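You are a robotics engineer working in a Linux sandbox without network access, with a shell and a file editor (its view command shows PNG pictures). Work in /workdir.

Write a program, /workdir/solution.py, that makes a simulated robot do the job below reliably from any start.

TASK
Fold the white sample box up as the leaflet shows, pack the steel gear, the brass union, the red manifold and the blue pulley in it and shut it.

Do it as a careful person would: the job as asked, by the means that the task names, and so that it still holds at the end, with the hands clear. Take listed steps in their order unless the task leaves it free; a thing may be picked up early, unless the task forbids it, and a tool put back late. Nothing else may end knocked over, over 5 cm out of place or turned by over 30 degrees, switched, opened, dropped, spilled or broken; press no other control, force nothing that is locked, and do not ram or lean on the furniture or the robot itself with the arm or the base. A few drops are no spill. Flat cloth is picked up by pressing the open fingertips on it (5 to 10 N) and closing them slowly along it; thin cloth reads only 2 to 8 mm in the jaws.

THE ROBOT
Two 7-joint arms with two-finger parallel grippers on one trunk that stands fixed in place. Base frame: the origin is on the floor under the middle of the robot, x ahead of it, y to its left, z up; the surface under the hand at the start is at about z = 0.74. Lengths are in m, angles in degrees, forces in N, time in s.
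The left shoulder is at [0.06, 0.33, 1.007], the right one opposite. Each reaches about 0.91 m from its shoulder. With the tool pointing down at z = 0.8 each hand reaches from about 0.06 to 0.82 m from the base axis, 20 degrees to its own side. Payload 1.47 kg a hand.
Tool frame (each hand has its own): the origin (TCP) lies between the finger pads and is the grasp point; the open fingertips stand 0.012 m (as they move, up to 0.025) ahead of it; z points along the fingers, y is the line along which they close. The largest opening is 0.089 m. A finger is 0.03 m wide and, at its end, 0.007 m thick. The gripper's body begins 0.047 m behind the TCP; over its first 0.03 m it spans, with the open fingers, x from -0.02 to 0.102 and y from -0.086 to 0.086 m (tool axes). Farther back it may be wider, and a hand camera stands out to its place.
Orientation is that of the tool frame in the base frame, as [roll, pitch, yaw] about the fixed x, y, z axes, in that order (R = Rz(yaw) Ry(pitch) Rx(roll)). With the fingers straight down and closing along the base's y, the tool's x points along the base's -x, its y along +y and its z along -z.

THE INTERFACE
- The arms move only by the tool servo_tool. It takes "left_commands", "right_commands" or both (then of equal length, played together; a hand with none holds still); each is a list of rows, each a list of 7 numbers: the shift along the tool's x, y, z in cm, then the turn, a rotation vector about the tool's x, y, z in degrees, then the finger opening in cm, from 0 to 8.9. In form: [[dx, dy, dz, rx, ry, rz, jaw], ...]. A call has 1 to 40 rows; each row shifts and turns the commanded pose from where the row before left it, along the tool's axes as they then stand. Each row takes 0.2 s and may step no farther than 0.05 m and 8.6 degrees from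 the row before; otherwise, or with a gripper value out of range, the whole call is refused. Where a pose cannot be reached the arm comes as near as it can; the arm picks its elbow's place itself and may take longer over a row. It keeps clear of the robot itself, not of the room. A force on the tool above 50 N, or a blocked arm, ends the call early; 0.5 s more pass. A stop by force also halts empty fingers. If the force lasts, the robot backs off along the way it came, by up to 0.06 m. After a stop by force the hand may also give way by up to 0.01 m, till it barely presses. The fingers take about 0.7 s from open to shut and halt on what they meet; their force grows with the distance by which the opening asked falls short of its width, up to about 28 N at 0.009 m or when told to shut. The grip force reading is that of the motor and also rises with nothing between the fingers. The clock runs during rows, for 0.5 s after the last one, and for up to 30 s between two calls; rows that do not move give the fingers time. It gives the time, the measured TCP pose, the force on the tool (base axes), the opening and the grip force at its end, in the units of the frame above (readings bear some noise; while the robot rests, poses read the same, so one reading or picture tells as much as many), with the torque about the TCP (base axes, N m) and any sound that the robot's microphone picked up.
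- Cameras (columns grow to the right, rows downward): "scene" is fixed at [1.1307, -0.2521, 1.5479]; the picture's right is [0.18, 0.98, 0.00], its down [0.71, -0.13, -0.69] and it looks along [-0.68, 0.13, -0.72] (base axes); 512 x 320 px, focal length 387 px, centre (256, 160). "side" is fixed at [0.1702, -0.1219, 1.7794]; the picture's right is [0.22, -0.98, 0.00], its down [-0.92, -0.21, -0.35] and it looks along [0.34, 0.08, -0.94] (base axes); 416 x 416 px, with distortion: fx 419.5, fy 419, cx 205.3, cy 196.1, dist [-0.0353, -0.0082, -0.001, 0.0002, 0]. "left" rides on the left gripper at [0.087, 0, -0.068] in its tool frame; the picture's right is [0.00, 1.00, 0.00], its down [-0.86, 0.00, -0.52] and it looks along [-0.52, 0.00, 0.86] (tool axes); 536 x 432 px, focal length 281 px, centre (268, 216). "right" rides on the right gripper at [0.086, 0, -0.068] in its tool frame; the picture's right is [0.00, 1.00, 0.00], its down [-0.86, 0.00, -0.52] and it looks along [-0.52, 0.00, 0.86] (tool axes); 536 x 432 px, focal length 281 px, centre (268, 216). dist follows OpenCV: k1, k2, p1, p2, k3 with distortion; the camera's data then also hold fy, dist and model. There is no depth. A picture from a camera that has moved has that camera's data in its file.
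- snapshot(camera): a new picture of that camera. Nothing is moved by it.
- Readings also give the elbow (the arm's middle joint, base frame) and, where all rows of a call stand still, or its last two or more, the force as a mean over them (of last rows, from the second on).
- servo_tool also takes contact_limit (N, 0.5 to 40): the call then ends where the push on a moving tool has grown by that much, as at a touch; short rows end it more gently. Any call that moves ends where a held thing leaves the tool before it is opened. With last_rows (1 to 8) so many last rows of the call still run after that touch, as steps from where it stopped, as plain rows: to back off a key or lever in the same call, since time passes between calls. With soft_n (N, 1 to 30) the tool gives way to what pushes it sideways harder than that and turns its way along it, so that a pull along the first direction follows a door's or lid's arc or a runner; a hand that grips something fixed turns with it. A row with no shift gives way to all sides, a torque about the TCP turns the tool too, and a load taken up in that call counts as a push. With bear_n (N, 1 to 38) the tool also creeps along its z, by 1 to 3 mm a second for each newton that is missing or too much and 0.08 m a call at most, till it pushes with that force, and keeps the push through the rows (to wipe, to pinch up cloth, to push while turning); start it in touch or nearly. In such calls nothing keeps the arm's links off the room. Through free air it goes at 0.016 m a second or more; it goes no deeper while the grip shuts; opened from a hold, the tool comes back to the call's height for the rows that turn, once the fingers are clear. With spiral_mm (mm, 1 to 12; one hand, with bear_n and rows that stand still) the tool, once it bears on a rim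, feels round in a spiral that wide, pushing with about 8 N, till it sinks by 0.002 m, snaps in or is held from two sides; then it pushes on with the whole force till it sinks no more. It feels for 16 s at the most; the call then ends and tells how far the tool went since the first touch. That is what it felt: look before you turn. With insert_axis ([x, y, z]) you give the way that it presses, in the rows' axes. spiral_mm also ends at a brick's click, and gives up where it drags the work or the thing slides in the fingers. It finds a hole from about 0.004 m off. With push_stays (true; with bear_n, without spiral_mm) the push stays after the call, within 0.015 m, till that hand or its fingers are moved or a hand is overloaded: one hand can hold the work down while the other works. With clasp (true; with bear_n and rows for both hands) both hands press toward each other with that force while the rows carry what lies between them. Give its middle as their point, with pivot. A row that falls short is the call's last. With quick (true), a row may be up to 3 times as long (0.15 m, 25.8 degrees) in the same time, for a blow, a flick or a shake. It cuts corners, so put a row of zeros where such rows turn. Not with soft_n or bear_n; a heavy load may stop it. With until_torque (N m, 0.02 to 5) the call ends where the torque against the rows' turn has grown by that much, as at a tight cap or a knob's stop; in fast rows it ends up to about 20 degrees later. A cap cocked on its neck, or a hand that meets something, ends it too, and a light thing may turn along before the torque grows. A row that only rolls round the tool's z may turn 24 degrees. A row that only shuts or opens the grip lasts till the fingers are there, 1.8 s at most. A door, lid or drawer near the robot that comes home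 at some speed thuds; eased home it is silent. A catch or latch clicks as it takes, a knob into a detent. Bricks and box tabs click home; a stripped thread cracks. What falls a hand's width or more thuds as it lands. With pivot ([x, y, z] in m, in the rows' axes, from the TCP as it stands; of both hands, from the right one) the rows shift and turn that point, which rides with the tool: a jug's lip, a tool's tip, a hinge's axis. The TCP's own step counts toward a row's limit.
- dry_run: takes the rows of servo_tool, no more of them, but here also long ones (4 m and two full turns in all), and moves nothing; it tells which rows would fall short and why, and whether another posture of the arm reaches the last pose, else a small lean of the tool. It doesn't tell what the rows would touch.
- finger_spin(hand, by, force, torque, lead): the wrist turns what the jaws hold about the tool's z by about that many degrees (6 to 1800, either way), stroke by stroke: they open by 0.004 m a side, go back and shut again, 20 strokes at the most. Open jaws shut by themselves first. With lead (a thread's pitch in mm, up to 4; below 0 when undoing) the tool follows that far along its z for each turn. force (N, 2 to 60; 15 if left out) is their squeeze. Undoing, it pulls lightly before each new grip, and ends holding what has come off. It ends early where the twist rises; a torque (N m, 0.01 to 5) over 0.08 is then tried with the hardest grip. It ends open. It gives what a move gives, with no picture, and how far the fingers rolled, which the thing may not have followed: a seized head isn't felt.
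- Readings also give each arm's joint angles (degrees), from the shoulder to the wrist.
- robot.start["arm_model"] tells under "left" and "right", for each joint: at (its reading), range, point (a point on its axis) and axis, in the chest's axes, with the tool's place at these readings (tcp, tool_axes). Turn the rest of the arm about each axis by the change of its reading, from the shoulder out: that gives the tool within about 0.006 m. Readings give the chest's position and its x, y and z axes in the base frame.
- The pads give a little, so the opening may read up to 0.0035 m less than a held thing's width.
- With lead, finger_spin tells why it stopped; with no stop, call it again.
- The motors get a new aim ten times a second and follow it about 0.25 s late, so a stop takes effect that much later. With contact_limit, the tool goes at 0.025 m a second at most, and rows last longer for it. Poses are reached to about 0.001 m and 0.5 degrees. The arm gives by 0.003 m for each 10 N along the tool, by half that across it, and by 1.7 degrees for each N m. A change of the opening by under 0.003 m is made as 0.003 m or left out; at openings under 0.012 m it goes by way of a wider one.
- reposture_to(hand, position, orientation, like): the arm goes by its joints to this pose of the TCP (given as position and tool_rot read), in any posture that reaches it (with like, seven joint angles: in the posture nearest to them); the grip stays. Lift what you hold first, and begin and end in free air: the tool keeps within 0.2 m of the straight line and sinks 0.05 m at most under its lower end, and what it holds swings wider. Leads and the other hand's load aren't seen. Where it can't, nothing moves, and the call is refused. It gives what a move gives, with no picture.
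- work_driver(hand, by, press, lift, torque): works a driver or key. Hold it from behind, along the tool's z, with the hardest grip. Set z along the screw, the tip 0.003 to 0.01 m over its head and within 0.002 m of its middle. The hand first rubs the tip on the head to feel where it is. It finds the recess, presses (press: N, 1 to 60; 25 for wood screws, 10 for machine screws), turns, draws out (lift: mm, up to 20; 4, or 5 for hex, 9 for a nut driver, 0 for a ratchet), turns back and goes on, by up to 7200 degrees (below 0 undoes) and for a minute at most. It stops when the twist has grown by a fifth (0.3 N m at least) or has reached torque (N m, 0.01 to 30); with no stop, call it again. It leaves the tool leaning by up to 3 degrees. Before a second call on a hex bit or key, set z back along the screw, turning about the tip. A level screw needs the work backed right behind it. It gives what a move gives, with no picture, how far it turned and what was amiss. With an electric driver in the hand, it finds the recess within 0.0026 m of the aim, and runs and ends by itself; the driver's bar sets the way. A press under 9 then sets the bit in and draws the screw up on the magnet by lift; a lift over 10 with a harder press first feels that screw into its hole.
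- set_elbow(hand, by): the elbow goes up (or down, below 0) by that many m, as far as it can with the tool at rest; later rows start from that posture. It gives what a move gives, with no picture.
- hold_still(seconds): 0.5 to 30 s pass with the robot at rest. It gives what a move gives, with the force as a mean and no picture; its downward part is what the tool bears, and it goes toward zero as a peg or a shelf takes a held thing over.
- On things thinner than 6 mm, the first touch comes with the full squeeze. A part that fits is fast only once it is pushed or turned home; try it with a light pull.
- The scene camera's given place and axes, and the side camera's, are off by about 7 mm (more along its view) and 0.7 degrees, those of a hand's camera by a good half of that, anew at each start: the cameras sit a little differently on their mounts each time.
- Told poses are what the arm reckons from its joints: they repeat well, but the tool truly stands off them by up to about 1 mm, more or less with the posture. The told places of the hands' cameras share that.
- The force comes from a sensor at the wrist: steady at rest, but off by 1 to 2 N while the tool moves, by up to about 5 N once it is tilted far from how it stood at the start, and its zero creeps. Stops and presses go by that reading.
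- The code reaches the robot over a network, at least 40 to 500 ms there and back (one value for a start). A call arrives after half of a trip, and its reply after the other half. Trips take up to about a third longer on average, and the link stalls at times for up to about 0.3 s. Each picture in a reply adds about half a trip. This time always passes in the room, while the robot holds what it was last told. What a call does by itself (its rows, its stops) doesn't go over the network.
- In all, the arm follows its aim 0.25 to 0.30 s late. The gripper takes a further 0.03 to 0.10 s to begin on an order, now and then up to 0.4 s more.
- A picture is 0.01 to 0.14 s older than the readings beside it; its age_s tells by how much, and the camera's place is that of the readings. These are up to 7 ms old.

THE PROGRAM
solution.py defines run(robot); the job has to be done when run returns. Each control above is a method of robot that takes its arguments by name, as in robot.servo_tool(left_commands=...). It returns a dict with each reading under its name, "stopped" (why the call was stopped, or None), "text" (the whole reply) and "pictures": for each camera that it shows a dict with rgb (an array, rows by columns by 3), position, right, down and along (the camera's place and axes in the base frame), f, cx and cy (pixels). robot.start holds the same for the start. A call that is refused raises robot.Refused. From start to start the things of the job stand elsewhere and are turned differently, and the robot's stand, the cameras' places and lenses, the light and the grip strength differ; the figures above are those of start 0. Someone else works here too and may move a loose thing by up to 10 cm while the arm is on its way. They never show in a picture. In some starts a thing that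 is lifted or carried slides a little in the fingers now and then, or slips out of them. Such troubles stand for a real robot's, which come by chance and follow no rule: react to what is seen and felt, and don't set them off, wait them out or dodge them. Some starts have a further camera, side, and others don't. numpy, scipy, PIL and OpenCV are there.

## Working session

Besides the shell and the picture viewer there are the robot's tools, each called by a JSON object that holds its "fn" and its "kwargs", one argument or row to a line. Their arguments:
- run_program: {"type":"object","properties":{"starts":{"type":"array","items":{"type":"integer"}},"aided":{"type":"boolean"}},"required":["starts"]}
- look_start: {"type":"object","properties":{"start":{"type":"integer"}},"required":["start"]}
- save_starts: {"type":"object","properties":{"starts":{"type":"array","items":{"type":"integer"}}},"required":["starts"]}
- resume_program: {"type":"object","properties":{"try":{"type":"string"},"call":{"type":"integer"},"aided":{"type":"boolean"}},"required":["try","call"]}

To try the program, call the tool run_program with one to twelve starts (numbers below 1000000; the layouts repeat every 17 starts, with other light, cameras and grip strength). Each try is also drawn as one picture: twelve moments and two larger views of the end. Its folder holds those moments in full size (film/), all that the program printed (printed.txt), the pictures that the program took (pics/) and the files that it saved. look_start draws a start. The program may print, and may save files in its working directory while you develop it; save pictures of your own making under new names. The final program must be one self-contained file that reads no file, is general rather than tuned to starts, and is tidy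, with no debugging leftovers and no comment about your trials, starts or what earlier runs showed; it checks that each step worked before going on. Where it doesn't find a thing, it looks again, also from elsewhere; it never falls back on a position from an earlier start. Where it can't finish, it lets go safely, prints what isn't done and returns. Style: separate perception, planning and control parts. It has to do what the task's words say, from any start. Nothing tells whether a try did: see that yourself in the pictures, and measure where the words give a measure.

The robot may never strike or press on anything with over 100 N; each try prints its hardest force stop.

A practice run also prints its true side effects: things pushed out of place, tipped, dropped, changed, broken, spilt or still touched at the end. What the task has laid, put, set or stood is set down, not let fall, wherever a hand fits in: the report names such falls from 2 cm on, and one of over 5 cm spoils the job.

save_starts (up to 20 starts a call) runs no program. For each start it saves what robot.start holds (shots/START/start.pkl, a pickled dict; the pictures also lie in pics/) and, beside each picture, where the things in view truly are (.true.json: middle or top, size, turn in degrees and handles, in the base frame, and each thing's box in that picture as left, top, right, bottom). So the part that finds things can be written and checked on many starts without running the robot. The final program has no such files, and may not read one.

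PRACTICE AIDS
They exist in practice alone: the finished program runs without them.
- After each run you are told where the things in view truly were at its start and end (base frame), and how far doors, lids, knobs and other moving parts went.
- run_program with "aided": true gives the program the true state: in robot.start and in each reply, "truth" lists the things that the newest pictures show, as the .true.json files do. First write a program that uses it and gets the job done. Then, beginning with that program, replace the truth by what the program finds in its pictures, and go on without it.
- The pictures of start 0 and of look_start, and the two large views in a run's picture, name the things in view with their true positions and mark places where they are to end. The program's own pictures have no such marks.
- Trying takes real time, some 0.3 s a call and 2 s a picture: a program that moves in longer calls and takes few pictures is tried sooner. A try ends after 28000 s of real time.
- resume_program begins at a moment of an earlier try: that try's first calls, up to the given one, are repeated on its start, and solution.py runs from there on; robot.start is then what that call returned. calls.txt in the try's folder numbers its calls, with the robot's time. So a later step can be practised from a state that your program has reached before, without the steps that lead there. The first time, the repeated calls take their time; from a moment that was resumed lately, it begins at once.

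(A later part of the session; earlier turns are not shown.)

{"fn": "run_program", "kwargs": {
  "starts": [42,47,44,40,48,49,45,37,39,46],
  "aided": true
}}

```text
start 42: the program ran to its end; ended at 857 s after 437 calls; force stops 0; side effects: none; picture: runs/049_start42/film.png
truly, at the start (base frame, m): white sample box middle [0.469, 0.109, 0.741], turned -6.0 degrees; steel gear middle [0.403, -0.376, 0.748], turned -107.0 degrees; white sample box inside top [0.469, 0.11, 0.743], turned -6.0 degrees; brass union middle [0.388, -0.163, 0.751], turned -96.0 degrees; red manifold middle [0.565, -0.139, 0.749], turned 96.0 degrees; blue pulley middle [0.338, -0.272, 0.749], turned -23.0 degrees; white sample box left side middle [0.352, 0.12, 0.741], turned to 0.0 degrees (shut 90.0, open 0.0); white sample box front wall middle [0.457, -0.013, 0.741], turned to -0.0 degrees (shut 90.0, open 0.0); white sample box back wall middle [0.481, 0.23, 0.741], turned to -0.0 degrees (shut 90.0, open 0.0); white sample box right side middle [0.586, 0.097, 0.741], turned to 0.0 degrees (shut 90.0, open 0.0); white sample box wall top middle [0.454, -0.042, 0.741], turned to -0.0 degrees (shut 90.0, open 0.0); white sample box left front ear middle [0.34, -0.002, 0.741], turned to -0.0 degrees (shut 90.0, open 0.0); white sample box left back ear middle [0.365, 0.241, 0.741], turned to 0.0 degrees (shut 90.0, open 0.0); white sample box inner wall middle [0.451, -0.07, 0.741], turned to 0.0 degrees (shut 90.0, open 0.0); white sample box right front ear middle [0.573, -0.025, 0.741], turned to -0.0 degrees (shut 90.0, open 0.0); white sample box right back ear middle [0.598, 0.218, 0.741], turned to 0.0 degrees (shut 90.0, open 0.0)
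truly, at the end (base frame, m): white sample box middle [0.418, 0.077, 0.741], turned 0.0 degrees; steel gear middle [0.455, 0.112, 0.751], turned -106.0 degrees; white sample box inside top [0.418, 0.079, 0.743], turned 0.0 degrees; brass union middle [0.382, 0.044, 0.754], turned 180.0 degrees; red manifold middle [0.452, 0.042, 0.752], turned 0.0 degrees; blue pulley middle [0.384, 0.111, 0.752], turned -38.0 degrees; white sample box wall top middle [0.418, -0.017, 0.793], turned to 81.2 degrees (shut 90.0, open 0.0); white sample box front wall middle [0.418, -0.02, 0.767], turned to 89.5 degrees (shut 90.0, open 0.0); white sample box inner wall middle [0.418, -0.013, 0.768], turned to 97.9 degrees (shut 90.0, open 0.0); white sample box lid flap middle [0.418, -0.009, 0.765], turned to 88.2 degrees (shut 90.0, open 0.0); white sample box left front ear middle [0.356, -0.017, 0.767], turned to 89.6 degrees (shut 90.0, open 0.0); white sample box lid middle [0.418, 0.082, 0.789], turned to 92.1 degrees (shut 90.0, open 0.0); white sample box left lid wing middle [0.333, 0.079, 0.769], turned to 97.0 degrees (shut 90.0, open 0.0); white sample box right lid wing middle [0.503, 0.079, 0.769], turned to 94.9 degrees (shut 90.0, open 0.0); white sample box left side middle [0.326, 0.077, 0.767], turned to 89.4 degrees (shut 90.0, open 0.0); white sample box right side middle [0.51, 0.077, 0.767], turned to 89.4 degrees (shut 90.0, open 0.0)
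truly, parts that move: white sample box left side turns from 90 (shut) to 0 (open) degrees: 0 at the start, 0 to 157.9 on the way, 89.4 at the end; white sample box front wall turns from 90 (shut) to 0 (open) degrees: -0 at the start, -0 to 90.5 on the way, 89.5 at the end; white sample box back wall turns from 90 (shut) to 0 (open) degrees: -0 at the start, -0 to 90.5 on the way, 90 at the end; white sample box right side turns from 90 (shut) to 0 (open) degrees: 0 at the start, 0 to 158.3 on the way, 89.4 at the end; white sample box wall top turns from 90 (shut) to 0 (open) degrees: -0 at the start, -0 to 97.9 on the way, 81.2 at the end; white sample box left front ear turns from 90 (shut) to 0 (open) degrees: -0 at the start, -69.1 to 163.4 on the way, 89.6 at the end; white sample box left back ear turns from 90 (shut) to 0 (open) degrees: 0 at the start, -69 to 159.2 on the way, 89.6 at the end; white sample box inner wall turns from 90 (shut) to 0 (open) degrees: 0 at the start, 0 to 109.8 on the way, 97.9 at the end
The box is folded, packed and shut.
t 856 calls 437 real 1060 NS=89 FW=90 BW~90 fS~89 WT=81 NFE=90 NBE~90 IW=98 fFE=90 fBE~90 L=92 fW=95 NW=97 F=88

start 47: the program ran to its end; ended at 924 s after 472 calls; force stops 0; side effects: none; picture: runs/049_start47/film.png
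truly, at the start (base frame, m): white sample box middle [0.518, 0.129, 0.741], turned 15.0 degrees; steel gear middle [0.532, -0.147, 0.748], turned 149.0 degrees; white sample box inside top [0.518, 0.131, 0.743], turned 15.0 degrees; brass union middle [0.486, -0.221, 0.751], turned -26.0 degrees; red manifold middle [0.803, -0.149, 0.749], turned 103.0 degrees; blue pulley middle [0.527, -0.361, 0.749], turned -170.0 degrees; white sample box left side middle [0.405, 0.099, 0.741], turned to 0.0 degrees (shut 90.0, open 0.0); white sample box left back ear middle [0.374, 0.216, 0.741], turned to 0.0 degrees (shut 90.0, open 0.0); white sample box back wall middle [0.487, 0.247, 0.741], turned to 0.0 degrees (shut 90.0, open 0.0); white sample box left front ear middle [0.437, -0.019, 0.741], turned to -0.0 degrees (shut 90.0, open 0.0); white sample box front wall middle [0.55, 0.011, 0.741], turned to -0.0 degrees (shut 90.0, open 0.0); white sample box wall top middle [0.558, -0.017, 0.741], turned to 0.0 degrees (shut 90.0, open 0.0); white sample box right side middle [0.632, 0.16, 0.741], turned to 0.0 degrees (shut 90.0, open 0.0); white sample box right back ear middle [0.6, 0.277, 0.741], turned to 0.0 degrees (shut 90.0, open 0.0); white sample box inner wall middle [0.565, -0.044, 0.741], turned to 0.0 degrees (shut 90.0, open 0.0); white sample box left lid wing middle [0.352, 0.336, 0.741], turned to 0.0 degrees (shut 90.0, open 0.0)
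truly, at the end (base frame, m): white sample box middle [0.474, 0.059, 0.741], turned 0.0 degrees; steel gear middle [0.51, 0.091, 0.751], turned 135.0 degrees; white sample box inside top [0.474, 0.06, 0.743], turned 0.0 degrees; brass union middle [0.438, 0.025, 0.754], turned 0.0 degrees; red manifold middle [0.507, 0.022, 0.752], turned 180.0 degrees; white sample box wall top middle [0.474, -0.035, 0.793], turned to 81.2 degrees (shut 90.0, open 0.0); white sample box front wall middle [0.474, -0.038, 0.767], turned to 89.5 degrees (shut 90.0, open 0.0); white sample box inner wall middle [0.474, -0.031, 0.768], turned to 97.9 degrees (shut 90.0, open 0.0); white sample box lid flap middle [0.474, -0.028, 0.765], turned to 88.2 degrees (shut 90.0, open 0.0); white sample box left front ear middle [0.412, -0.035, 0.767], turned to 89.6 degrees (shut 90.0, open 0.0); white sample box right front ear middle [0.537, -0.035, 0.767], turned to 89.6 degrees (shut 90.0, open 0.0); white sample box lid middle [0.474, 0.064, 0.789], turned to 92.1 degrees (shut 90.0, open 0.0); white sample box left lid wing middle [0.389, 0.061, 0.769], turned to 95.2 degrees (shut 90.0, open 0.0); white sample box left side middle [0.383, 0.059, 0.767], turned to 89.4 degrees (shut 90.0, open 0.0); white sample box right side middle [0.566, 0.058, 0.767], turned to 89.4 degrees (shut 90.0, open 0.0); white sample box back wall middle [0.475, 0.155, 0.767], turned to 90.0 degrees (shut 90.0, open 0.0)
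truly, parts that move: white sample box left side turns from 90 (shut) to 0 (open) degrees: 0 at the start, 0 to 157.6 on the way, 89.4 at the end; white sample box left back ear turns from 90 (shut) to 0 (open) degrees: 0 at the start, -68 to 158.1 on the way, 89.6 at the end; white sample box back wall turns from 90 (shut) to 0 (open) degrees: 0 at the start, -0.1 to 90.5 on the way, 90 at the end; white sample box left front ear turns from 90 (shut) to 0 (open) degrees: -0 at the start, -68.1 to 164.6 on the way, 89.6 at the end; white sample box front wall turns from 90 (shut) to 0 (open) degrees: -0 at the start, -0 to 90.5 on the way, 89.5 at the end; white sample box wall top turns from 90 (shut) to 0 (open) degrees: 0 at the start, 0 to 97.9 on the way, 81.2 at the end; white sample box right side turns from 90 (shut) to 0 (open) degrees: 0 at the start, 0 to 158.4 on the way, 89.4 at the end; white sample box right back ear turns from 90 (shut) to 0 (open) degrees: 0 at the start, -70.6 to 159.5 on the way, 89.6 at the end
turning the front ears in: an ear catches on the wall
The box is folded, packed and shut.
t 924 calls 472 real 1120 NS=89 NBE~90 BW~90 NFE=90 FW=90 WT=81 fS~89 fBE~90 IW=98 NW=95 L=92 fW=96 F=88 fFE=90

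start 44: the program ran to its end; ended at 867 s after 427 calls; force stops 0; side effects: none; picture: runs/049_start44/film.png
truly, at the start (base frame, m): white sample box middle [0.515, 0.129, 0.741], turned -15.0 degrees; steel gear middle [0.734, -0.241, 0.748], turned -74.0 degrees; white sample box inside top [0.515, 0.131, 0.743], turned -15.0 degrees; brass union middle [0.619, -0.251, 0.751], turned 117.0 degrees; red manifold middle [0.48, -0.192, 0.749], turned -81.0 degrees; blue pulley middle [0.464, -0.348, 0.749], turned -131.0 degrees; white sample box front wall middle [0.483, 0.011, 0.741], turned to -0.0 degrees (shut 90.0, open 0.0); white sample box wall top middle [0.475, -0.017, 0.741], turned to -0.0 degrees (shut 90.0, open 0.0); white sample box left front ear middle [0.37, 0.041, 0.741], turned to -0.0 degrees (shut 90.0, open 0.0); white sample box left side middle [0.401, 0.159, 0.741], turned to 0.0 degrees (shut 90.0, open 0.0); white sample box inner wall middle [0.468, -0.044, 0.741], turned to -0.0 degrees (shut 90.0, open 0.0); white sample box right front ear middle [0.596, -0.02, 0.741], turned to -0.0 degrees (shut 90.0, open 0.0); white sample box right side middle [0.628, 0.099, 0.741], turned to 0.0 degrees (shut 90.0, open 0.0); white sample box back wall middle [0.546, 0.247, 0.741], turned to -0.0 degrees (shut 90.0, open 0.0); white sample box left back ear middle [0.433, 0.277, 0.741], turned to 0.0 degrees (shut 90.0, open 0.0); white sample box right back ear middle [0.659, 0.216, 0.741], turned to 0.0 degrees (shut 90.0, open 0.0)
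truly, at the end (base frame, m): white sample box middle [0.473, 0.041, 0.741], turned -1.0 degrees; steel gear middle [0.511, 0.074, 0.751], turned -90.0 degrees; white sample box inside top [0.473, 0.043, 0.743], turned -1.0 degrees; brass union middle [0.438, 0.008, 0.754], turned 179.0 degrees; red manifold middle [0.508, 0.006, 0.752], turned -2.0 degrees; white sample box wall top middle [0.471, -0.053, 0.793], turned to 81.4 degrees (shut 90.0, open 0.0); white sample box front wall middle [0.471, -0.056, 0.767], turned to 89.5 degrees (shut 90.0, open 0.0); white sample box inner wall middle [0.471, -0.049, 0.768], turned to 97.7 degrees (shut 90.0, open 0.0); white sample box lid flap middle [0.471, -0.045, 0.765], turned to 88.2 degrees (shut 90.0, open 0.0); white sample box right front ear middle [0.533, -0.054, 0.767], turned to 89.6 degrees (shut 90.0, open 0.0); white sample box left front ear middle [0.408, -0.051, 0.767], turned to 89.6 degrees (shut 90.0, open 0.0); white sample box lid middle [0.473, 0.046, 0.789], turned to 92.1 degrees (shut 90.0, open 0.0); white sample box right lid wing middle [0.558, 0.041, 0.769], turned to 94.7 degrees (shut 90.0, open 0.0); white sample box left lid wing middle [0.388, 0.045, 0.769], turned to 96.5 degrees (shut 90.0, open 0.0); white sample box right side middle [0.564, 0.039, 0.767], turned to 89.4 degrees (shut 90.0, open 0.0); white sample box left side middle [0.381, 0.043, 0.767], turned to 89.4 degrees (shut 90.0, open 0.0)
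truly, parts that move: white sample box front wall turns from 90 (shut) to 0 (open) degrees: -0 at the start, -0 to 90.5 on the way, 89.5 at the end; white sample box wall top turns from 90 (shut) to 0 (open) degrees: -0 at the start, -0 to 97.7 on the way, 81.4 at the end; white sample box left front ear turns from 90 (shut) to 0 (open) degrees: -0 at the start, -68.1 to 164 on the way, 89.6 at the end; white sample box left side turns from 90 (shut) to 0 (open) degrees: 0 at the start, 0 to 157.6 on the way, 89.4 at the end; white sample box inner wall turns from 90 (shut) to 0 (open) degrees: -0 at the start, -0 to 108.1 on the way, 97.7 at the end; white sample box right front ear turns from 90 (shut) to 0 (open) degrees: -0 at the start, -70.5 to 163.1 on the way, 89.6 at the end; white sample box right side turns from 90 (shut) to 0 (open) degrees: 0 at the start, 0 to 158.3 on the way, 89.4 at the end; white sample box back wall turns from 90 (shut) to 0 (open) degrees: -0 at the start, -0 to 90.5 on the way, 90 at the end
The box is folded, packed and shut.
t 867 calls 427 real 1085 FW=90 WT=81 NFE=90 NS~89 IW=98 fFE=90 fS=89 BW~90 NBE~90 fBE~90 L=92 NW=96 fW=95 F=88

start 40: the program ran to its end; ended at 926 s after 483 calls; force stops 0; side effects: none; picture: runs/049_start40/film.png
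truly, at the start (base frame, m): white sample box middle [0.599, 0.055, 0.741], turned -25.0 degrees; steel gear middle [0.618, -0.234, 0.748], turned -103.0 degrees; white sample box inside top [0.6, 0.056, 0.743], turned -25.0 degrees; brass union middle [0.588, -0.387, 0.751], turned -127.0 degrees; red manifold middle [0.528, -0.29, 0.749], turned 93.0 degrees; blue pulley middle [0.669, -0.316, 0.749], turned -5.0 degrees; white sample box left side middle [0.493, 0.104, 0.741], turned to 0.0 degrees (shut 90.0, open 0.0); white sample box left front ear middle [0.442, -0.008, 0.741], turned to -0.0 degrees (shut 90.0, open 0.0); white sample box left back ear middle [0.544, 0.214, 0.741], turned to 0.0 degrees (shut 90.0, open 0.0); white sample box front wall middle [0.549, -0.056, 0.741], turned to -0.0 degrees (shut 90.0, open 0.0); white sample box back wall middle [0.65, 0.166, 0.741], turned to -0.0 degrees (shut 90.0, open 0.0); white sample box wall top middle [0.537, -0.083, 0.741], turned to -0.0 degrees (shut 90.0, open 0.0); white sample box inner wall middle [0.525, -0.108, 0.741], turned to 0.0 degrees (shut 90.0, open 0.0); white sample box right side middle [0.706, 0.006, 0.741], turned to 0.0 degrees (shut 90.0, open 0.0); white sample box right front ear middle [0.655, -0.105, 0.741], turned to -0.0 degrees (shut 90.0, open 0.0); white sample box right back ear middle [0.756, 0.117, 0.741], turned to 0.0 degrees (shut 90.0, open 0.0)
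truly, at the end (base frame, m): white sample box middle [0.51, -0.003, 0.741], turned 0.0 degrees; steel gear middle [0.547, 0.03, 0.751], turned -105.0 degrees; white sample box inside top [0.51, -0.001, 0.743], turned 0.0 degrees; brass union middle [0.472, -0.039, 0.754], turned 180.0 degrees; red manifold middle [0.543, -0.038, 0.752], turned 0.0 degrees; blue pulley middle [0.473, 0.031, 0.752], turned -5.0 degrees; white sample box wall top middle [0.509, -0.096, 0.793], turned to 81.9 degrees (shut 90.0, open 0.0); white sample box front wall middle [0.509, -0.1, 0.767], turned to 89.5 degrees (shut 90.0, open 0.0); white sample box inner wall middle [0.509, -0.093, 0.768], turned to 97.2 degrees (shut 90.0, open 0.0); white sample box lid flap middle [0.509, -0.089, 0.765], turned to 88.2 degrees (shut 90.0, open 0.0); white sample box right front ear middle [0.571, -0.097, 0.767], turned to 89.6 degrees (shut 90.0, open 0.0); white sample box left front ear middle [0.446, -0.096, 0.767], turned to 89.6 degrees (shut 90.0, open 0.0); white sample box lid middle [0.51, 0.002, 0.789], turned to 92.1 degrees (shut 90.0, open 0.0); white sample box right lid wing middle [0.594, -0.001, 0.769], turned to 96.8 degrees (shut 90.0, open 0.0); white sample box left lid wing middle [0.425, 0.0, 0.769], turned to 96.1 degrees (shut 90.0, open 0.0); white sample box right side middle [0.601, -0.003, 0.767], turned to 89.4 degrees (shut 90.0, open 0.0)
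truly, parts that move: white sample box left side turns from 90 (shut) to 0 (open) degrees: 0 at the start, 0 to 157.6 on the way, 89.4 at the end; white sample box left front ear turns from 90 (shut) to 0 (open) degrees: -0 at the start, -68.1 to 167.5 on the way, 89.6 at the end; white sample box left back ear turns from 90 (shut) to 0 (open) degrees: 0 at the start, -68 to 160.4 on the way, 89.6 at the end; white sample box front wall turns from 90 (shut) to 0 (open) degrees: -0 at the start, -0 to 90.5 on the way, 89.5 at the end; white sample box back wall turns from 90 (shut) to 0 (open) degrees: -0 at the start, -0 to 90.5 on the way, 90 at the end; white sample box wall top turns from 90 (shut) to 0 (open) degrees: -0 at the start, -0 to 98.1 on the way, 81.9 at the end; white sample box inner wall turns from 90 (shut) to 0 (open) degrees: 0 at the start, 0 to 108.4 on the way, 97.2 at the end; white sample box right side turns from 90 (shut) to 0 (open) degrees: 0 at the start, 0 to 158.5 on the way, 89.4 at the end
folding the far side: the pad slid off the edge of the far side
The box is folded, packed and shut.
t 925 calls 483 real 1128 NS~89 NFE=90 NBE~90 FW=90 BW~90 WT=82 IW=97 fS=89 fFE=90 fBE~90 NW=96 L=92 F=88 fW=97

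start 48: the program ran to its end; ended at 910 s after 446 calls; force stops 0; side effects: none; picture: runs/049_start48/film.png
truly, at the start (base frame, m): white sample box middle [0.499, 0.113, 0.741], turned -1.0 degrees; steel gear middle [0.381, -0.194, 0.748], turned -68.0 degrees; white sample box inside top [0.499, 0.115, 0.743], turned -1.0 degrees; brass union middle [0.498, -0.322, 0.751], turned -174.0 degrees; red manifold middle [0.493, -0.144, 0.749], turned 37.0 degrees; blue pulley middle [0.579, -0.279, 0.749], turned -67.0 degrees; white sample box left side middle [0.382, 0.116, 0.741], turned to 0.0 degrees (shut 90.0, open 0.0); white sample box front wall middle [0.497, -0.009, 0.741], turned to -0.0 degrees (shut 90.0, open 0.0); white sample box left front ear middle [0.38, -0.007, 0.741], turned to -0.0 degrees (shut 90.0, open 0.0); white sample box back wall middle [0.502, 0.235, 0.741], turned to -0.0 degrees (shut 90.0, open 0.0); white sample box left back ear middle [0.385, 0.237, 0.741], turned to 0.0 degrees (shut 90.0, open 0.0); white sample box wall top middle [0.496, -0.038, 0.741], turned to -0.0 degrees (shut 90.0, open 0.0); white sample box right side middle [0.616, 0.111, 0.741], turned to 0.0 degrees (shut 90.0, open 0.0); white sample box inner wall middle [0.496, -0.066, 0.741], turned to 0.0 degrees (shut 90.0, open 0.0); white sample box right front ear middle [0.614, -0.012, 0.741], turned to -0.0 degrees (shut 90.0, open 0.0); white sample box right back ear middle [0.619, 0.233, 0.741], turned to 0.0 degrees (shut 90.0, open 0.0)
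truly, at the end (base frame, m): white sample box middle [0.464, 0.055, 0.741], turned 0.0 degrees; steel gear middle [0.502, 0.088, 0.751], turned -100.0 degrees; brass union middle [0.429, 0.021, 0.754], turned 180.0 degrees; red manifold middle [0.502, 0.021, 0.752], turned 0.0 degrees; blue pulley middle [0.431, 0.089, 0.752], turned -70.0 degrees; white sample box wall top middle [0.464, -0.039, 0.793], turned to 81.2 degrees (shut 90.0, open 0.0); white sample box front wall middle [0.464, -0.042, 0.767], turned to 89.5 degrees (shut 90.0, open 0.0); white sample box inner wall middle [0.464, -0.035, 0.768], turned to 97.9 degrees (shut 90.0, open 0.0); white sample box lid flap middle [0.464, -0.031, 0.765], turned to 87.9 degrees (shut 90.0, open 0.0); white sample box left front ear middle [0.402, -0.039, 0.767], turned to 89.6 degrees (shut 90.0, open 0.0); white sample box right front ear middle [0.527, -0.039, 0.767], turned to 89.6 degrees (shut 90.0, open 0.0); white sample box lid middle [0.464, 0.06, 0.789], turned to 92.3 degrees (shut 90.0, open 0.0); white sample box left lid wing middle [0.379, 0.057, 0.769], turned to 96.0 degrees (shut 90.0, open 0.0); white sample box right lid wing middle [0.55, 0.057, 0.769], turned to 95.1 degrees (shut 90.0, open 0.0); white sample box left side middle [0.373, 0.055, 0.767], turned to 89.8 degrees (shut 90.0, open 0.0); white sample box right side middle [0.556, 0.054, 0.767], turned to 89.4 degrees (shut 90.0, open 0.0)
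truly, parts that move: white sample box left side turns from 90 (shut) to 0 (open) degrees: 0 at the start, 0 to 155.8 on the way, 89.8 at the end; white sample box front wall turns from 90 (shut) to 0 (open) degrees: -0 at the start, -0 to 90.5 on the way, 89.5 at the end; white sample box left front ear turns from 90 (shut) to 0 (open) degrees: -0 at the start, -62.2 to 164.2 on the way, 89.6 at the end; white sample box back wall turns from 90 (shut) to 0 (open) degrees: -0 at the start, -0 to 90.5 on the way, 89.8 at the end; white sample box left back ear turns from 90 (shut) to 0 (open) degrees: 0 at the start, -62.2 to 161.6 on the way, 89.6 at the end; white sample box wall top turns from 90 (shut) to 0 (open) degrees: -0 at the start, -0 to 97.7 on the way, 81.2 at the end; white sample box right side turns from 90 (shut) to 0 (open) degrees: 0 at the start, 0 to 158.6 on the way, 89.4 at the end; white sample box inner wall turns from 90 (shut) to 0 (open) degrees: 0 at the start, 0 to 108.3 on the way, 97.9 at the end
The box is folded, packed and shut.
t 910 calls 446 real 1108 NS=90 FW=90 NFE=90 BW~90 NBE~90 WT=81 fS~89 IW=98 fFE=90 fBE~90 L=92 fW=95 NW=96 F=88

start 49: the program ran to its end; ended at 910 s after 456 calls; force stops 0; side effects: none; picture: runs/049_start49/film.png
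truly, at the start (base frame, m): white sample box middle [0.417, 0.053, 0.741], turned -24.0 degrees; steel gear middle [0.689, -0.192, 0.748], turned 12.0 degrees; white sample box inside top [0.418, 0.055, 0.743], turned -24.0 degrees; brass union middle [0.354, -0.178, 0.751], turned -15.0 degrees; red manifold middle [0.351, -0.246, 0.749], turned 176.0 degrees; blue pulley middle [0.609, -0.244, 0.749], turned -163.0 degrees; white sample box right side middle [0.524, 0.005, 0.741], turned to 0.0 degrees (shut 90.0, open 0.0); white sample box back wall middle [0.467, 0.165, 0.741], turned to -0.0 degrees (shut 90.0, open 0.0); white sample box inner wall middle [0.344, -0.11, 0.741], turned to -0.0 degrees (shut 90.0, open 0.0); white sample box right back ear middle [0.574, 0.116, 0.741], turned to 0.0 degrees (shut 90.0, open 0.0); white sample box wall top middle [0.355, -0.084, 0.741], turned to -0.0 degrees (shut 90.0, open 0.0); white sample box front wall middle [0.367, -0.058, 0.741], turned to -0.0 degrees (shut 90.0, open 0.0); white sample box left side middle [0.31, 0.102, 0.741], turned to 0.0 degrees (shut 90.0, open 0.0); white sample box right front ear middle [0.474, -0.106, 0.741], turned to -0.0 degrees (shut 90.0, open 0.0); white sample box left back ear middle [0.361, 0.212, 0.741], turned to 0.0 degrees (shut 90.0, open 0.0); white sample box left front ear middle [0.26, -0.01, 0.741], turned to 0.0 degrees (shut 90.0, open 0.0)
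truly, at the end (base frame, m): white sample box middle [0.413, 0.059, 0.741], turned -13.0 degrees; steel gear middle [0.454, 0.084, 0.751], turned -15.0 degrees; white sample box inside top [0.413, 0.06, 0.743], turned -13.0 degrees; brass union middle [0.369, 0.033, 0.754], turned -13.0 degrees; red manifold middle [0.439, 0.018, 0.752], turned 167.0 degrees; blue pulley middle [0.385, 0.098, 0.752], turned 169.0 degrees; white sample box wall top middle [0.392, -0.033, 0.793], turned to 81.6 degrees (shut 90.0, open 0.0); white sample box front wall middle [0.391, -0.036, 0.767], turned to 89.5 degrees (shut 90.0, open 0.0); white sample box inner wall middle [0.393, -0.029, 0.768], turned to 97.5 degrees (shut 90.0, open 0.0); white sample box lid flap middle [0.394, -0.026, 0.765], turned to 88.1 degrees (shut 90.0, open 0.0); white sample box left front ear middle [0.331, -0.019, 0.767], turned to 89.6 degrees (shut 90.0, open 0.0); white sample box right front ear middle [0.453, -0.046, 0.767], turned to 89.6 degrees (shut 90.0, open 0.0); white sample box lid middle [0.414, 0.063, 0.789], turned to 92.1 degrees (shut 90.0, open 0.0); white sample box left lid wing middle [0.33, 0.079, 0.769], turned to 95.7 degrees (shut 90.0, open 0.0); white sample box right lid wing middle [0.497, 0.042, 0.769], turned to 93.6 degrees (shut 90.0, open 0.0); white sample box left side middle [0.323, 0.079, 0.767], turned to 89.4 degrees (shut 90.0, open 0.0)
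truly, parts that move: white sample box right side turns from 90 (shut) to 0 (open) degrees: 0 at the start, 0 to 158.7 on the way, 89.4 at the end; white sample box back wall turns from 90 (shut) to 0 (open) degrees: -0 at the start, -0 to 90.5 on the way, 90 at the end; white sample box inner wall turns from 90 (shut) to 0 (open) degrees: -0 at the start, -0 to 108.4 on the way, 97.5 at the end; white sample box right back ear turns from 90 (shut) to 0 (open) degrees: 0 at the start, -71.7 to 157.5 on the way, 89.6 at the end; white sample box wall top turns from 90 (shut) to 0 (open) degrees: -0 at the start, -0 to 97.8 on the way, 81.6 at the end; white sample box front wall turns from 90 (shut) to 0 (open) degrees: -0 at the start, -0 to 90.5 on the way, 89.5 at the end; white sample box left side turns from 90 (shut) to 0 (open) degrees: 0 at the start, 0 to 157.7 on the way, 89.4 at the end; white sample box right front ear turns from 90 (shut) to 0 (open) degrees: -0 at the start, -71.7 to 163.9 on the way, 89.6 at the end
red manifold: the part slipped out of the fingers
The box is folded, packed and shut.
t 909 calls 456 real 1120 fS~89 BW~90 IW=98 fBE~90 WT=82 FW=90 NS=89 fFE=90 NBE~90 NFE=90 L=92 NW=96 F=88 fW=94

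start 45: the program ran to its end; ended at 873 s after 430 calls; force stops 0; side effects: none; picture: runs/049_start45/film.png
truly, at the start (base frame, m): white sample box middle [0.458, 0.055, 0.741], turned -12.0 degrees; steel gear middle [0.481, -0.219, 0.748], turned -174.0 degrees; white sample box inside top [0.459, 0.056, 0.743], turned -12.0 degrees; brass union middle [0.295, -0.245, 0.751], turned 102.0 degrees; red manifold middle [0.617, -0.21, 0.749], turned -114.0 degrees; blue pulley middle [0.507, -0.312, 0.749], turned 7.0 degrees; white sample box right side middle [0.573, 0.031, 0.741], turned to 0.0 degrees (shut 90.0, open 0.0); white sample box front wall middle [0.434, -0.065, 0.741], turned to -0.0 degrees (shut 90.0, open 0.0); white sample box left side middle [0.344, 0.079, 0.741], turned to 0.0 degrees (shut 90.0, open 0.0); white sample box back wall middle [0.483, 0.174, 0.741], turned to -0.0 degrees (shut 90.0, open 0.0); white sample box wall top middle [0.428, -0.093, 0.741], turned to -0.0 degrees (shut 90.0, open 0.0); white sample box right front ear middle [0.548, -0.089, 0.741], turned to -0.0 degrees (shut 90.0, open 0.0); white sample box left front ear middle [0.319, -0.041, 0.741], turned to -0.0 degrees (shut 90.0, open 0.0); white sample box inner wall middle [0.422, -0.121, 0.741], turned to 0.0 degrees (shut 90.0, open 0.0); white sample box right back ear middle [0.598, 0.15, 0.741], turned to 0.0 degrees (shut 90.0, open 0.0); white sample box left back ear middle [0.369, 0.198, 0.741], turned to 0.0 degrees (shut 90.0, open 0.0)
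truly, at the end (base frame, m): white sample box middle [0.464, 0.032, 0.741], turned -4.0 degrees; steel gear middle [0.501, 0.063, 0.751], turned 166.0 degrees; white sample box inside top [0.464, 0.034, 0.743], turned -4.0 degrees; brass union middle [0.426, -0.001, 0.754], turned -3.0 degrees; red manifold middle [0.496, -0.006, 0.752], turned 177.0 degrees; blue pulley middle [0.43, 0.067, 0.752], turned 3.0 degrees; white sample box wall top middle [0.458, -0.061, 0.793], turned to 80.9 degrees (shut 90.0, open 0.0); white sample box front wall middle [0.458, -0.064, 0.767], turned to 89.5 degrees (shut 90.0, open 0.0); white sample box inner wall middle [0.458, -0.057, 0.768], turned to 98.2 degrees (shut 90.0, open 0.0); white sample box lid flap middle [0.459, -0.053, 0.765], turned to 87.1 degrees (shut 90.0, open 0.0); white sample box right front ear middle [0.52, -0.065, 0.767], turned to 89.6 degrees (shut 90.0, open 0.0); white sample box left front ear middle [0.396, -0.057, 0.767], turned to 89.6 degrees (shut 90.0, open 0.0); white sample box lid middle [0.464, 0.038, 0.789], turned to 93.0 degrees (shut 90.0, open 0.0); white sample box right lid wing middle [0.549, 0.03, 0.769], turned to 96.4 degrees (shut 90.0, open 0.0); white sample box left lid wing middle [0.379, 0.041, 0.769], turned to 96.5 degrees (shut 90.0, open 0.0); white sample box right side middle [0.555, 0.027, 0.767], turned to 89.5 degrees (shut 90.0, open 0.0)
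truly, parts that move: white sample box right side turns from 90 (shut) to 0 (open) degrees: 0 at the start, 0 to 158.6 on the way, 89.5 at the end; white sample box front wall turns from 90 (shut) to 0 (open) degrees: -0 at the start, -0 to 90.5 on the way, 89.5 at the end; white sample box left side turns from 90 (shut) to 0 (open) degrees: 0 at the start, 0 to 157.8 on the way, 89.5 at the end; white sample box back wall turns from 90 (shut) to 0 (open) degrees: -0 at the start, -0 to 90.5 on the way, 89.1 at the end; white sample box wall top turns from 90 (shut) to 0 (open) degrees: -0 at the start, -0 to 97.8 on the way, 80.9 at the end; white sample box right front ear turns from 90 (shut) to 0 (open) degrees: -0 at the start, -71.3 to 162.5 on the way, 89.6 at the end; white sample box left front ear turns from 90 (shut) to 0 (open) degrees: -0 at the start, -68.6 to 164.1 on the way, 89.6 at the end; white sample box inner wall turns from 90 (shut) to 0 (open) degrees: 0 at the start, 0 to 109.4 on the way, 98.2 at the end
The box is folded, packed and shut.
t 872 calls 430 real 1058 fS=90 FW=90 NS~90 BW~89 WT=81 fFE=90 NFE=90 IW=98 fBE~90 NBE~90 L=93 F=87 fW=96 NW=96

start 37: the program ran to its end; ended at 1052 s after 476 calls; force stops 0; side effects: none; picture: runs/049_start37/film.png
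truly, at the start (base frame, m): white sample box middle [0.591, 0.085, 0.741], turned 28.0 degrees; steel gear middle [0.799, -0.221, 0.748], turned -155.0 degrees; white sample box inside top [0.59, 0.086, 0.743], turned 28.0 degrees; brass union middle [0.7, -0.169, 0.751], turned -33.0 degrees; red manifold middle [0.622, -0.206, 0.749], turned 117.0 degrees; blue pulley middle [0.463, -0.246, 0.749], turned -156.0 degrees; white sample box left back ear middle [0.431, 0.138, 0.741], turned to 0.0 degrees (shut 90.0, open 0.0); white sample box left side middle [0.487, 0.03, 0.741], turned to 0.0 degrees (shut 90.0, open 0.0); white sample box back wall middle [0.534, 0.193, 0.741], turned to 0.0 degrees (shut 90.0, open 0.0); white sample box left lid wing middle [0.383, 0.249, 0.741], turned to 0.0 degrees (shut 90.0, open 0.0); white sample box lid middle [0.479, 0.296, 0.741], turned to 0.0 degrees (shut 90.0, open 0.0); white sample box left front ear middle [0.545, -0.078, 0.741], turned to -0.0 degrees (shut 90.0, open 0.0); white sample box right back ear middle [0.637, 0.247, 0.741], turned to 0.0 degrees (shut 90.0, open 0.0); white sample box front wall middle [0.648, -0.023, 0.741], turned to -0.0 degrees (shut 90.0, open 0.0); white sample box right side middle [0.694, 0.139, 0.741], turned to 0.0 degrees (shut 90.0, open 0.0); white sample box wall top middle [0.662, -0.049, 0.741], turned to 0.0 degrees (shut 90.0, open 0.0)
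truly, at the end (base frame, m): white sample box middle [0.514, 0.005, 0.741], turned 1.0 degrees; steel gear middle [0.548, 0.037, 0.751], turned -168.0 degrees; white sample box inside top [0.514, 0.006, 0.743], turned 1.0 degrees; brass union middle [0.476, -0.031, 0.754], turned 0.0 degrees; red manifold middle [0.548, -0.03, 0.752], turned -180.0 degrees; blue pulley middle [0.477, 0.038, 0.752], turned -156.0 degrees; white sample box wall top middle [0.515, -0.089, 0.793], turned to 80.8 degrees (shut 90.0, open 0.0); white sample box front wall middle [0.515, -0.092, 0.767], turned to 89.5 degrees (shut 90.0, open 0.0); white sample box inner wall middle [0.515, -0.085, 0.768], turned to 98.3 degrees (shut 90.0, open 0.0); white sample box lid flap middle [0.515, -0.081, 0.765], turned to 85.4 degrees (shut 90.0, open 0.0); white sample box right front ear middle [0.577, -0.088, 0.767], turned to 89.6 degrees (shut 90.0, open 0.0); white sample box left front ear middle [0.452, -0.089, 0.767], turned to 89.6 degrees (shut 90.0, open 0.0); white sample box lid middle [0.514, 0.012, 0.789], turned to 94.4 degrees (shut 90.0, open 0.0); white sample box right lid wing middle [0.599, 0.01, 0.769], turned to 95.4 degrees (shut 90.0, open 0.0); white sample box left lid wing middle [0.429, 0.008, 0.769], turned to 96.0 degrees (shut 90.0, open 0.0); white sample box right side middle [0.606, 0.005, 0.767], turned to 89.7 degrees (shut 90.0, open 0.0)
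truly, parts that move: white sample box left back ear turns from 90 (shut) to 0 (open) degrees: 0 at the start, -66 to 159.1 on the way, 89.5 at the end; white sample box left side turns from 90 (shut) to 0 (open) degrees: 0 at the start, 0 to 157 on the way, 89.6 at the end; white sample box back wall turns from 90 (shut) to 0 (open) degrees: 0 at the start, 0 to 90.5 on the way, 87.7 at the end; white sample box left lid wing turns from 90 (shut) to 0 (open) degrees: 0 at the start, 0 to 161 on the way, 96 at the end; white sample box lid turns from 90 (shut) to 0 (open) degrees: 0 at the start, -1.6 to 94.4 on the way, 94.4 at the end; white sample box left front ear turns from 90 (shut) to 0 (open) degrees: -0 at the start, -66.1 to 163.8 on the way, 89.6 at the end; white sample box right back ear turns from 90 (shut) to 0 (open) degrees: 0 at the start, -70.5 to 160 on the way, 89.5 at the end; white sample box front wall turns from 90 (shut) to 0 (open) degrees: -0 at the start, -0 to 90.5 on the way, 89.5 at the end
The box is folded, packed and shut.
t 1051 calls 476 real 1222 NBE~90 NS~90 BW~88 NW=96 L=94 NFE=90 fBE~90 FW=90 fS=90 WT=81 fW=95 F=85 IW=98 fFE=90

start 39: the program ran to its end; ended at 1456 s after 641 calls; force stops 0; side effects: none; picture: runs/049_start39/film.png
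truly, at the start (base frame, m): white sample box middle [0.559, 0.054, 0.741], turned -26.0 degrees; steel gear middle [0.712, -0.144, 0.748], turned 33.0 degrees; white sample box inside top [0.559, 0.055, 0.743], turned -26.0 degrees; brass union middle [0.513, -0.238, 0.751], turned 50.0 degrees; red manifold middle [0.594, -0.3, 0.749], turned 147.0 degrees; blue pulley middle [0.404, -0.247, 0.749], turned 106.0 degrees; white sample box left side middle [0.453, 0.105, 0.741], turned to 0.0 degrees (shut 90.0, open 0.0); white sample box left back ear middle [0.507, 0.215, 0.741], turned to 0.0 degrees (shut 90.0, open 0.0); white sample box left front ear middle [0.4, -0.005, 0.741], turned to 0.0 degrees (shut 90.0, open 0.0); white sample box back wall middle [0.612, 0.164, 0.741], turned to 0.0 degrees (shut 90.0, open 0.0); white sample box front wall middle [0.505, -0.056, 0.741], turned to 0.0 degrees (shut 90.0, open 0.0); white sample box wall top middle [0.493, -0.082, 0.741], turned to 0.0 degrees (shut 90.0, open 0.0); white sample box left lid wing middle [0.569, 0.319, 0.741], turned to 0.0 degrees (shut 90.0, open 0.0); white sample box inner wall middle [0.48, -0.108, 0.741], turned to 0.0 degrees (shut 90.0, open 0.0); white sample box right side middle [0.664, 0.003, 0.741], turned to 0.0 degrees (shut 90.0, open 0.0); white sample box lid middle [0.664, 0.269, 0.741], turned to -0.0 degrees (shut 90.0, open 0.0)
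truly, at the end (base frame, m): white sample box middle [0.475, 0.043, 0.741], turned 1.0 degrees; steel gear middle [0.511, 0.077, 0.751], turned 17.0 degrees; white sample box inside top [0.475, 0.045, 0.743], turned 1.0 degrees; brass union middle [0.439, 0.008, 0.754], turned 1.0 degrees; red manifold middle [0.511, 0.01, 0.752], turned -179.0 degrees; blue pulley middle [0.44, 0.077, 0.752], turned 108.0 degrees; white sample box wall top middle [0.477, -0.05, 0.793], turned to 81.8 degrees (shut 90.0, open 0.0); white sample box front wall middle [0.477, -0.054, 0.767], turned to 89.5 degrees (shut 90.0, open 0.0); white sample box inner wall middle [0.477, -0.047, 0.768], turned to 97.4 degrees (shut 90.0, open 0.0); white sample box lid flap middle [0.477, -0.042, 0.765], turned to 85.7 degrees (shut 90.0, open 0.0); white sample box left front ear middle [0.415, -0.052, 0.767], turned to 89.6 degrees (shut 90.0, open 0.0); white sample box right front ear middle [0.54, -0.049, 0.767], turned to 89.6 degrees (shut 90.0, open 0.0); white sample box lid middle [0.475, 0.05, 0.789], turned to 94.1 degrees (shut 90.0, open 0.0); white sample box left lid wing middle [0.39, 0.045, 0.769], turned to 95.2 degrees (shut 90.0, open 0.0); white sample box right lid wing middle [0.561, 0.049, 0.769], turned to 94.5 degrees (shut 90.0, open 0.0); white sample box left side middle [0.384, 0.041, 0.767], turned to 89.6 degrees (shut 90.0, open 0.0)
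truly, parts that move: white sample box left side turns from 90 (shut) to 0 (open) degrees: 0 at the start, 0 to 158.1 on the way, 89.6 at the end; white sample box left back ear turns from 90 (shut) to 0 (open) degrees: 0 at the start, -69.7 to 158.9 on the way, 89.5 at the end; white sample box left front ear turns from 90 (shut) to 0 (open) degrees: 0 at the start, -69.7 to 163.8 on the way, 89.6 at the end; white sample box back wall turns from 90 (shut) to 0 (open) degrees: 0 at the start, -0.1 to 90.5 on the way, 88 at the end; white sample box front wall turns from 90 (shut) to 0 (open) degrees: 0 at the start, 0 to 90.5 on the way, 89.5 at the end; white sample box wall top turns from 90 (shut) to 0 (open) degrees: 0 at the start, 0 to 97.9 on the way, 81.8 at the end; white sample box left lid wing turns from 90 (shut) to 0 (open) degrees: 0 at the start, 0 to 159.2 on the way, 95.2 at the end; white sample box inner wall turns from 90 (shut) to 0 (open) degrees: 0 at the start, 0 to 109.7 on the way, 97.4 at the end
turning the front ears in: an ear catches on the wall
red manifold: the part slipped out of the fingers
red manifold: the fingers met something beside the red manifold
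red manifold: the fingers met something beside the red manifold
red manifold: the fingers met something beside the red manifold
red manifold: the fingers met something beside the red manifold
red manifold: the fingers met something beside the red manifold
red manifold: the fingers met something beside the red manifold
red manifold: the fingers met something beside the red manifold
red manifold: the fingers met something beside the red manifold
packing the parts: the red manifold does not get into the box
blue pulley: the blue pulley is no longer under the hand
The box is folded, packed and shut.
t 1455 calls 641 real 1602 NS=90 NBE~90 NFE=90 BW~88 FW=90 WT=82 NW=95 IW=97 fS~90 L=94 fFE=90 F=86 fW=94 fBE~90

start 46: the program ran to its end; ended at 921 s after 471 calls; force stops 0; side effects: none; picture: runs/049_start46/film.png
truly, at the start (base frame, m): white sample box middle [0.602, 0.074, 0.741], turned -8.0 degrees; steel gear middle [0.63, -0.246, 0.748], turned 160.0 degrees; white sample box inside top [0.602, 0.076, 0.743], turned -8.0 degrees; brass union middle [0.723, -0.12, 0.751], turned -92.0 degrees; red manifold middle [0.516, -0.173, 0.749], turned 79.0 degrees; blue pulley middle [0.713, -0.215, 0.749], turned 161.0 degrees; white sample box left side middle [0.486, 0.09, 0.741], turned to 0.0 degrees (shut 90.0, open 0.0); white sample box left back ear middle [0.503, 0.211, 0.741], turned to 0.0 degrees (shut 90.0, open 0.0); white sample box left front ear middle [0.47, -0.031, 0.741], turned to -0.0 degrees (shut 90.0, open 0.0); white sample box back wall middle [0.619, 0.196, 0.741], turned to -0.0 degrees (shut 90.0, open 0.0); white sample box left lid wing middle [0.529, 0.329, 0.741], turned to 0.0 degrees (shut 90.0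, open 0.0); white sample box front wall middle [0.586, -0.047, 0.741], turned to -0.0 degrees (shut 90.0, open 0.0); white sample box wall top middle [0.582, -0.075, 0.741], turned to -0.0 degrees (shut 90.0, open 0.0); white sample box lid middle [0.635, 0.311, 0.741], turned to 0.0 degrees (shut 90.0, open 0.0); white sample box inner wall middle [0.578, -0.104, 0.741], turned to 0.0 degrees (shut 90.0, open 0.0); white sample box right side middle [0.718, 0.058, 0.741], turned to 0.0 degrees (shut 90.0, open 0.0)
truly, at the end (base frame, m): white sample box middle [0.473, 0.041, 0.741], turned 0.0 degrees; steel gear middle [0.509, 0.074, 0.751], turned 145.0 degrees; white sample box inside top [0.473, 0.042, 0.743], turned 0.0 degrees; brass union middle [0.437, 0.005, 0.754], turned -180.0 degrees; red manifold middle [0.508, 0.005, 0.752], turned 0.0 degrees; blue pulley middle [0.436, 0.072, 0.752], turned 146.0 degrees; white sample box wall top middle [0.473, -0.053, 0.793], turned to 81.4 degrees (shut 90.0, open 0.0); white sample box front wall middle [0.473, -0.056, 0.767], turned to 89.5 degrees (shut 90.0, open 0.0); white sample box inner wall middle [0.473, -0.049, 0.768], turned to 97.7 degrees (shut 90.0, open 0.0); white sample box lid flap middle [0.473, -0.045, 0.765], turned to 88.2 degrees (shut 90.0, open 0.0); white sample box right front ear middle [0.536, -0.052, 0.767], turned to 89.6 degrees (shut 90.0, open 0.0); white sample box left front ear middle [0.411, -0.053, 0.767], turned to 89.6 degrees (shut 90.0, open 0.0); white sample box lid middle [0.473, 0.046, 0.789], turned to 92.1 degrees (shut 90.0, open 0.0); white sample box right lid wing middle [0.557, 0.044, 0.769], turned to 96.4 degrees (shut 90.0, open 0.0); white sample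 box left lid wing middle [0.388, 0.043, 0.769], turned to 95.9 degrees (shut 90.0, open 0.0); white sample box right side middle [0.564, 0.041, 0.767], turned to 89.4 degrees (shut 90.0, open 0.0)
truly, parts that move: white sample box left side turns from 90 (shut) to 0 (open) degrees: 0 at the start, 0 to 157.3 on the way, 89.4 at the end; white sample box left back ear turns from 90 (shut) to 0 (open) degrees: 0 at the start, -67.2 to 160.4 on the way, 89.6 at the end; white sample box left front ear turns from 90 (shut) to 0 (open) degrees: -0 at the start, -67.2 to 168.7 on the way, 89.6 at the end; white sample box back wall turns from 90 (shut) to 0 (open) degrees: -0 at the start, -0.1 to 90.5 on the way, 90 at the end; white sample box left lid wing turns from 90 (shut) to 0 (open) degrees: 0 at the start, 0 to 160.5 on the way, 95.9 at the end; white sample box front wall turns from 90 (shut) to 0 (open) degrees: -0 at the start, -0 to 90.6 on the way, 89.5 at the end; white sample box wall top turns from 90 (shut) to 0 (open) degrees: -0 at the start, -0 to 97.9 on the way, 81.4 at the end; white sample box lid turns from 90 (shut) to 0 (open) degrees: 0 at the start, -1.5 to 92.1 on the way, 92.1 at the end
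folding the far wing: the pad slid off the edge of the far wing
The box is folded, packed and shut.
t 921 calls 471 real 1108 NS~89 NBE~90 NFE=90 BW~90 NW=96 FW=90 WT=81 L=92 IW=98 fS=89 F=88 fFE=90 fW=96 fBE~90
```

```bash
cd /workdir; for r in runs/049*; do echo -n "$r swings $(grep -c swing_elbow $r/log.txt) min o "; awk '$1+0>16' $r/log.txt | grep -oE '\|r [^|]* o-?[0-9]+ s' | grep -oE ' o-?[0-9]+ s' | tr -d 'os ' | sort -n | head -1; done; n=$(grep -B1 -m1 "slipped" runs/049_start39/log.txt | head -1 | cut -d' ' -f1); echo $n; awk -v a=$((n-8)) -v b=$((n+34)) '{ if ($1+0>0) n=$1+0; if (n>=a && n<=b) print }' runs/049_start39/log.txt | sed -E 's/ [a-zA-Z]+[~=]-?[0-9]+//g' | grep -v "snap\|agreement\|swing_el" | cut -c1-200; grep -n "MOVED\|## red\|## pack\|## blue" runs/049_start39/log.txt | cut -c1-160
```

```text
runs/049_start37 swings 13 min o 3
runs/049_start39 swings 49 min o -9
runs/049_start40 swings 47 min o -8
runs/049_start42 swings 38 min o -8
runs/049_start44 swings 19 min o -6
runs/049_start45 swings 31 min o -6
runs/049_start46 swings 23 min o 7
runs/049_start47 swings 22 min o -6
runs/049_start48 swings 21 min o -1
runs/049_start49 swings 30 min o 2
395
387 834 set_down<carry  |r [-36.4 -34.0 92.8] F[0.3 -0.2 0.1] w35 o103 s63 | 474 38 0.0 
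388 838 travel<go_over  |r [120.1 -338.7 90.9] F[0.2 -0.3 -0.2] w56 o31 s70 | 474 38 0.0 
## parts gear [-1.1, 0.2] 0 fit 0.90; union [0.6, -0.5] -0 fit 0.83; manifold [0.6, 0.5] -0 fit 0.93; pulley [-0.4, 0.5] 0 fit 0.93;
390 841 travel<pick_up  |r [120.2 -338.2 35.0] F[0.2 -0.3 0.3] w56 o39 s68 | 474 38 0.0 
   bare 0.04 coloured 0.94 red manifold
392 844 pick_up<carry  |r [120.6 -338.4 7.0] F[0.4 -0.2 -0.1] w56 o41 s68 | 474 38 0.0 
393 845 grip<pick_up  |r [120.4 -338.3 4.1] F[0.1 0.1 -0.1] w30 o41 s68 | 474 38 0.0 
394 846 pick_up<carry  |r [119.9 -338.2 36.9] F[-0.1 -0.4 -1.0] w30 o39 s68 | 474 38 0.0 
395 853 travel<lower_at  |r [35.2 -90.0 74.3] F[0.2 0.1 -0.3] w0 o96 s68 | 474 38 0.0 STOP stopped in row 29 (right hand): the held thing left the tool; the commanded pose is now th
## red manifold: the part slipped out of the fingers
396 854 grip<release  |r [35.3 -89.6 73.8] F[0.1 -0.3 -0.2] w10 o96 s68 | 474 38 0.0 
397 856 withdraw<withdraw  |r [35.0 -90.0 129.8] F[0.0 0.0 -0.3] w10 o83 s71 | 474 38 0.0 
398 861 travel<views_from  |l [1.2 324.8 217.6] F[0.4 -0.2 -0.4] w0 o0 s55 |r [-0.7 -141.2 217.6] F[0.0 -0.6 -0.1] w0 o35 s56 | 474 38 0.0 
## look 474 40 -0.3 err -0.2 1.6 -0.3 FW 90/90 WT 90/81 IW 90/98 BW 21/~19 L -5/-1 F 52/59 fS 90/89 fW 95/95 fBE 81/~83 fFE 90/90 NS 90/~89 NW 95/95 NBE 81/~84 NFE 90/90
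403 870 travel<views_from  |r [-0.1 -245.0 297.2] F[0.2 0.0 0.2] w0 o-8 s70 | 474 38 0.0 
404 873 travel<views_from  |r [-0.6 -244.6 297.7] F[0.1 -0.1 0.1] w0 o-9 s70 | 474 38 0.0 
## parts gear [-1.1, 0.2] 0 fit 0.90; union [0.6, -0.5] -0 fit 0.83; pulley [0.3, 1.0] 0 fit 0.93;
408 884 travel<views_from  |r [0.3 -41.2 218.2] F[0.0 -0.1 0.0] w0 o76 s45 | 474 38 0.0 
## parts gear [-0.1, 2.0] 0 fit 0.93; union [0.6, -0.5] -0 fit 0.83; pulley [0.3, 1.0] 0 fit 0.93; manifold [-0.7, 1.3] -1 fit 0.93;
410 892 travel<go_over  |r [36.0 -110.8 100.5] F[0.0 -0.2 -0.4] w86 o37 s59 | 474 38 0.0 
## parts gear [-0.1, 2.0] 0 fit 0.93; union [-1.6, 0.6] -0 fit 0.80; pulley [0.3, 1.0] 0 fit 0.93; manifold [-0.7, 1.3] -1 fit 0.93;
413 897 travel<pick_up  |r [38.8 -109.8 49.3] F[-1.4 -1.1 9.0] w87 o56 s58 | 474 38 0.0 
   bare 0.02 coloured 0.37 red manifold
415 899 pick_up<carry  |r [38.7 -110.8 49.4] F[0.2 -0.3 3.3] w86 o56 s58 | 474 38 0.0 STOP stopped in row 1 (right hand): the force on the tool changed by as much as was asked; the 
## red manifold: the fingers met something beside the red manifold
416 900 grip<release  |r [36.0 -111.1 50.1] F[-0.7 -1.0 0.7] w89 o56 s58 | 474 38 0.0 
417 902 withdraw<withdraw  |r [36.7 -109.8 128.8] F[-0.1 -0.2 -0.3] w88 o44 s61 | 474 38 0.0 
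418 910 travel<views_from  |l [1.0 324.7 217.6] F[0.5 -0.1 -0.3] w0 o0 s55 |r [-1.4 -141.2 217.8] F[-0.1 -0.4 -0.5] w0 o35 s56 | 474 38 0.0 
## look 474 40 -0.2 err -0.3 1.8 -0.2 FW 90/90 WT 90/81 IW 90/98 BW 21/~19 L -4/-1 F 52/59 fS 90/~89 fW 95/95 fBE 81/~83 fFE 90/90 NS 90/89 NW 95/95 NBE 81/~84 NFE 90/90
422 920 travel<views_from  |r [-0.1 -245.3 297.4] F[-0.1 -0.4 -0.4] w0 o-0 s69 | 474 38 0.0 
## parts gear [-0.1, 2.0] 0 fit 0.93; union [-1.6, 0.6] -0 fit 0.80; pulley [0.3, 1.0] 0 fit 0.94;
425 930 travel<views_from  |r [-0.1 -41.0 217.0] F[0.1 -0.1 -0.4] w0 o76 s45 | 474 38 0.0 
## parts gear [0.2, 2.3] 0 fit 0.94; union [-0.8, 0.9] 1 fit 0.67; pulley [0.3, 1.0] 0 fit 0.94; manifold [-0.6, 1.4] -1 fit 0.93;
427 938 travel<go_over  |r [36.1 -110.5 100.5] F[0.0 -0.2 -0.3] w86 o35 s59 | 474 38 0.0 
## parts gear [0.2, 2.3] 0 fit 0.94; union [-1.5, 0.6] 0 fit 0.79; pulley [0.3, 1.0] 0 fit 0.94; manifold [-0.6, 1.4] -1 fit 0.93;
43:   MOVED white sample box [0.56, 0.054, 0.741] [0.486, 0.041, 0.741] -26.0 -4.0
453:## red manifold: the part slipped out of the fingers
480:## red manifold: the fingers met something beside the red manifold
504:## red manifold: the fingers met something beside the red manifold
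529:## red manifold: the fingers met something beside the red manifold
553:## red manifold: the fingers met something beside the red manifold
577:## red manifold: the fingers met something beside the red manifold
601:## red manifold: the fingers met something beside the red manifold
625:## red manifold: the fingers met something beside the red manifold
649:## red manifold: the fingers met something beside the red manifold
679:## packing the parts: the red manifold does not get into the box
712:   MOVED blue pulley [0.404, -0.247, 0.749] [0.396, -0.297, 0.749] 106.0 107.0
716:## blue pulley: the blue pulley is no longer under the hand
```

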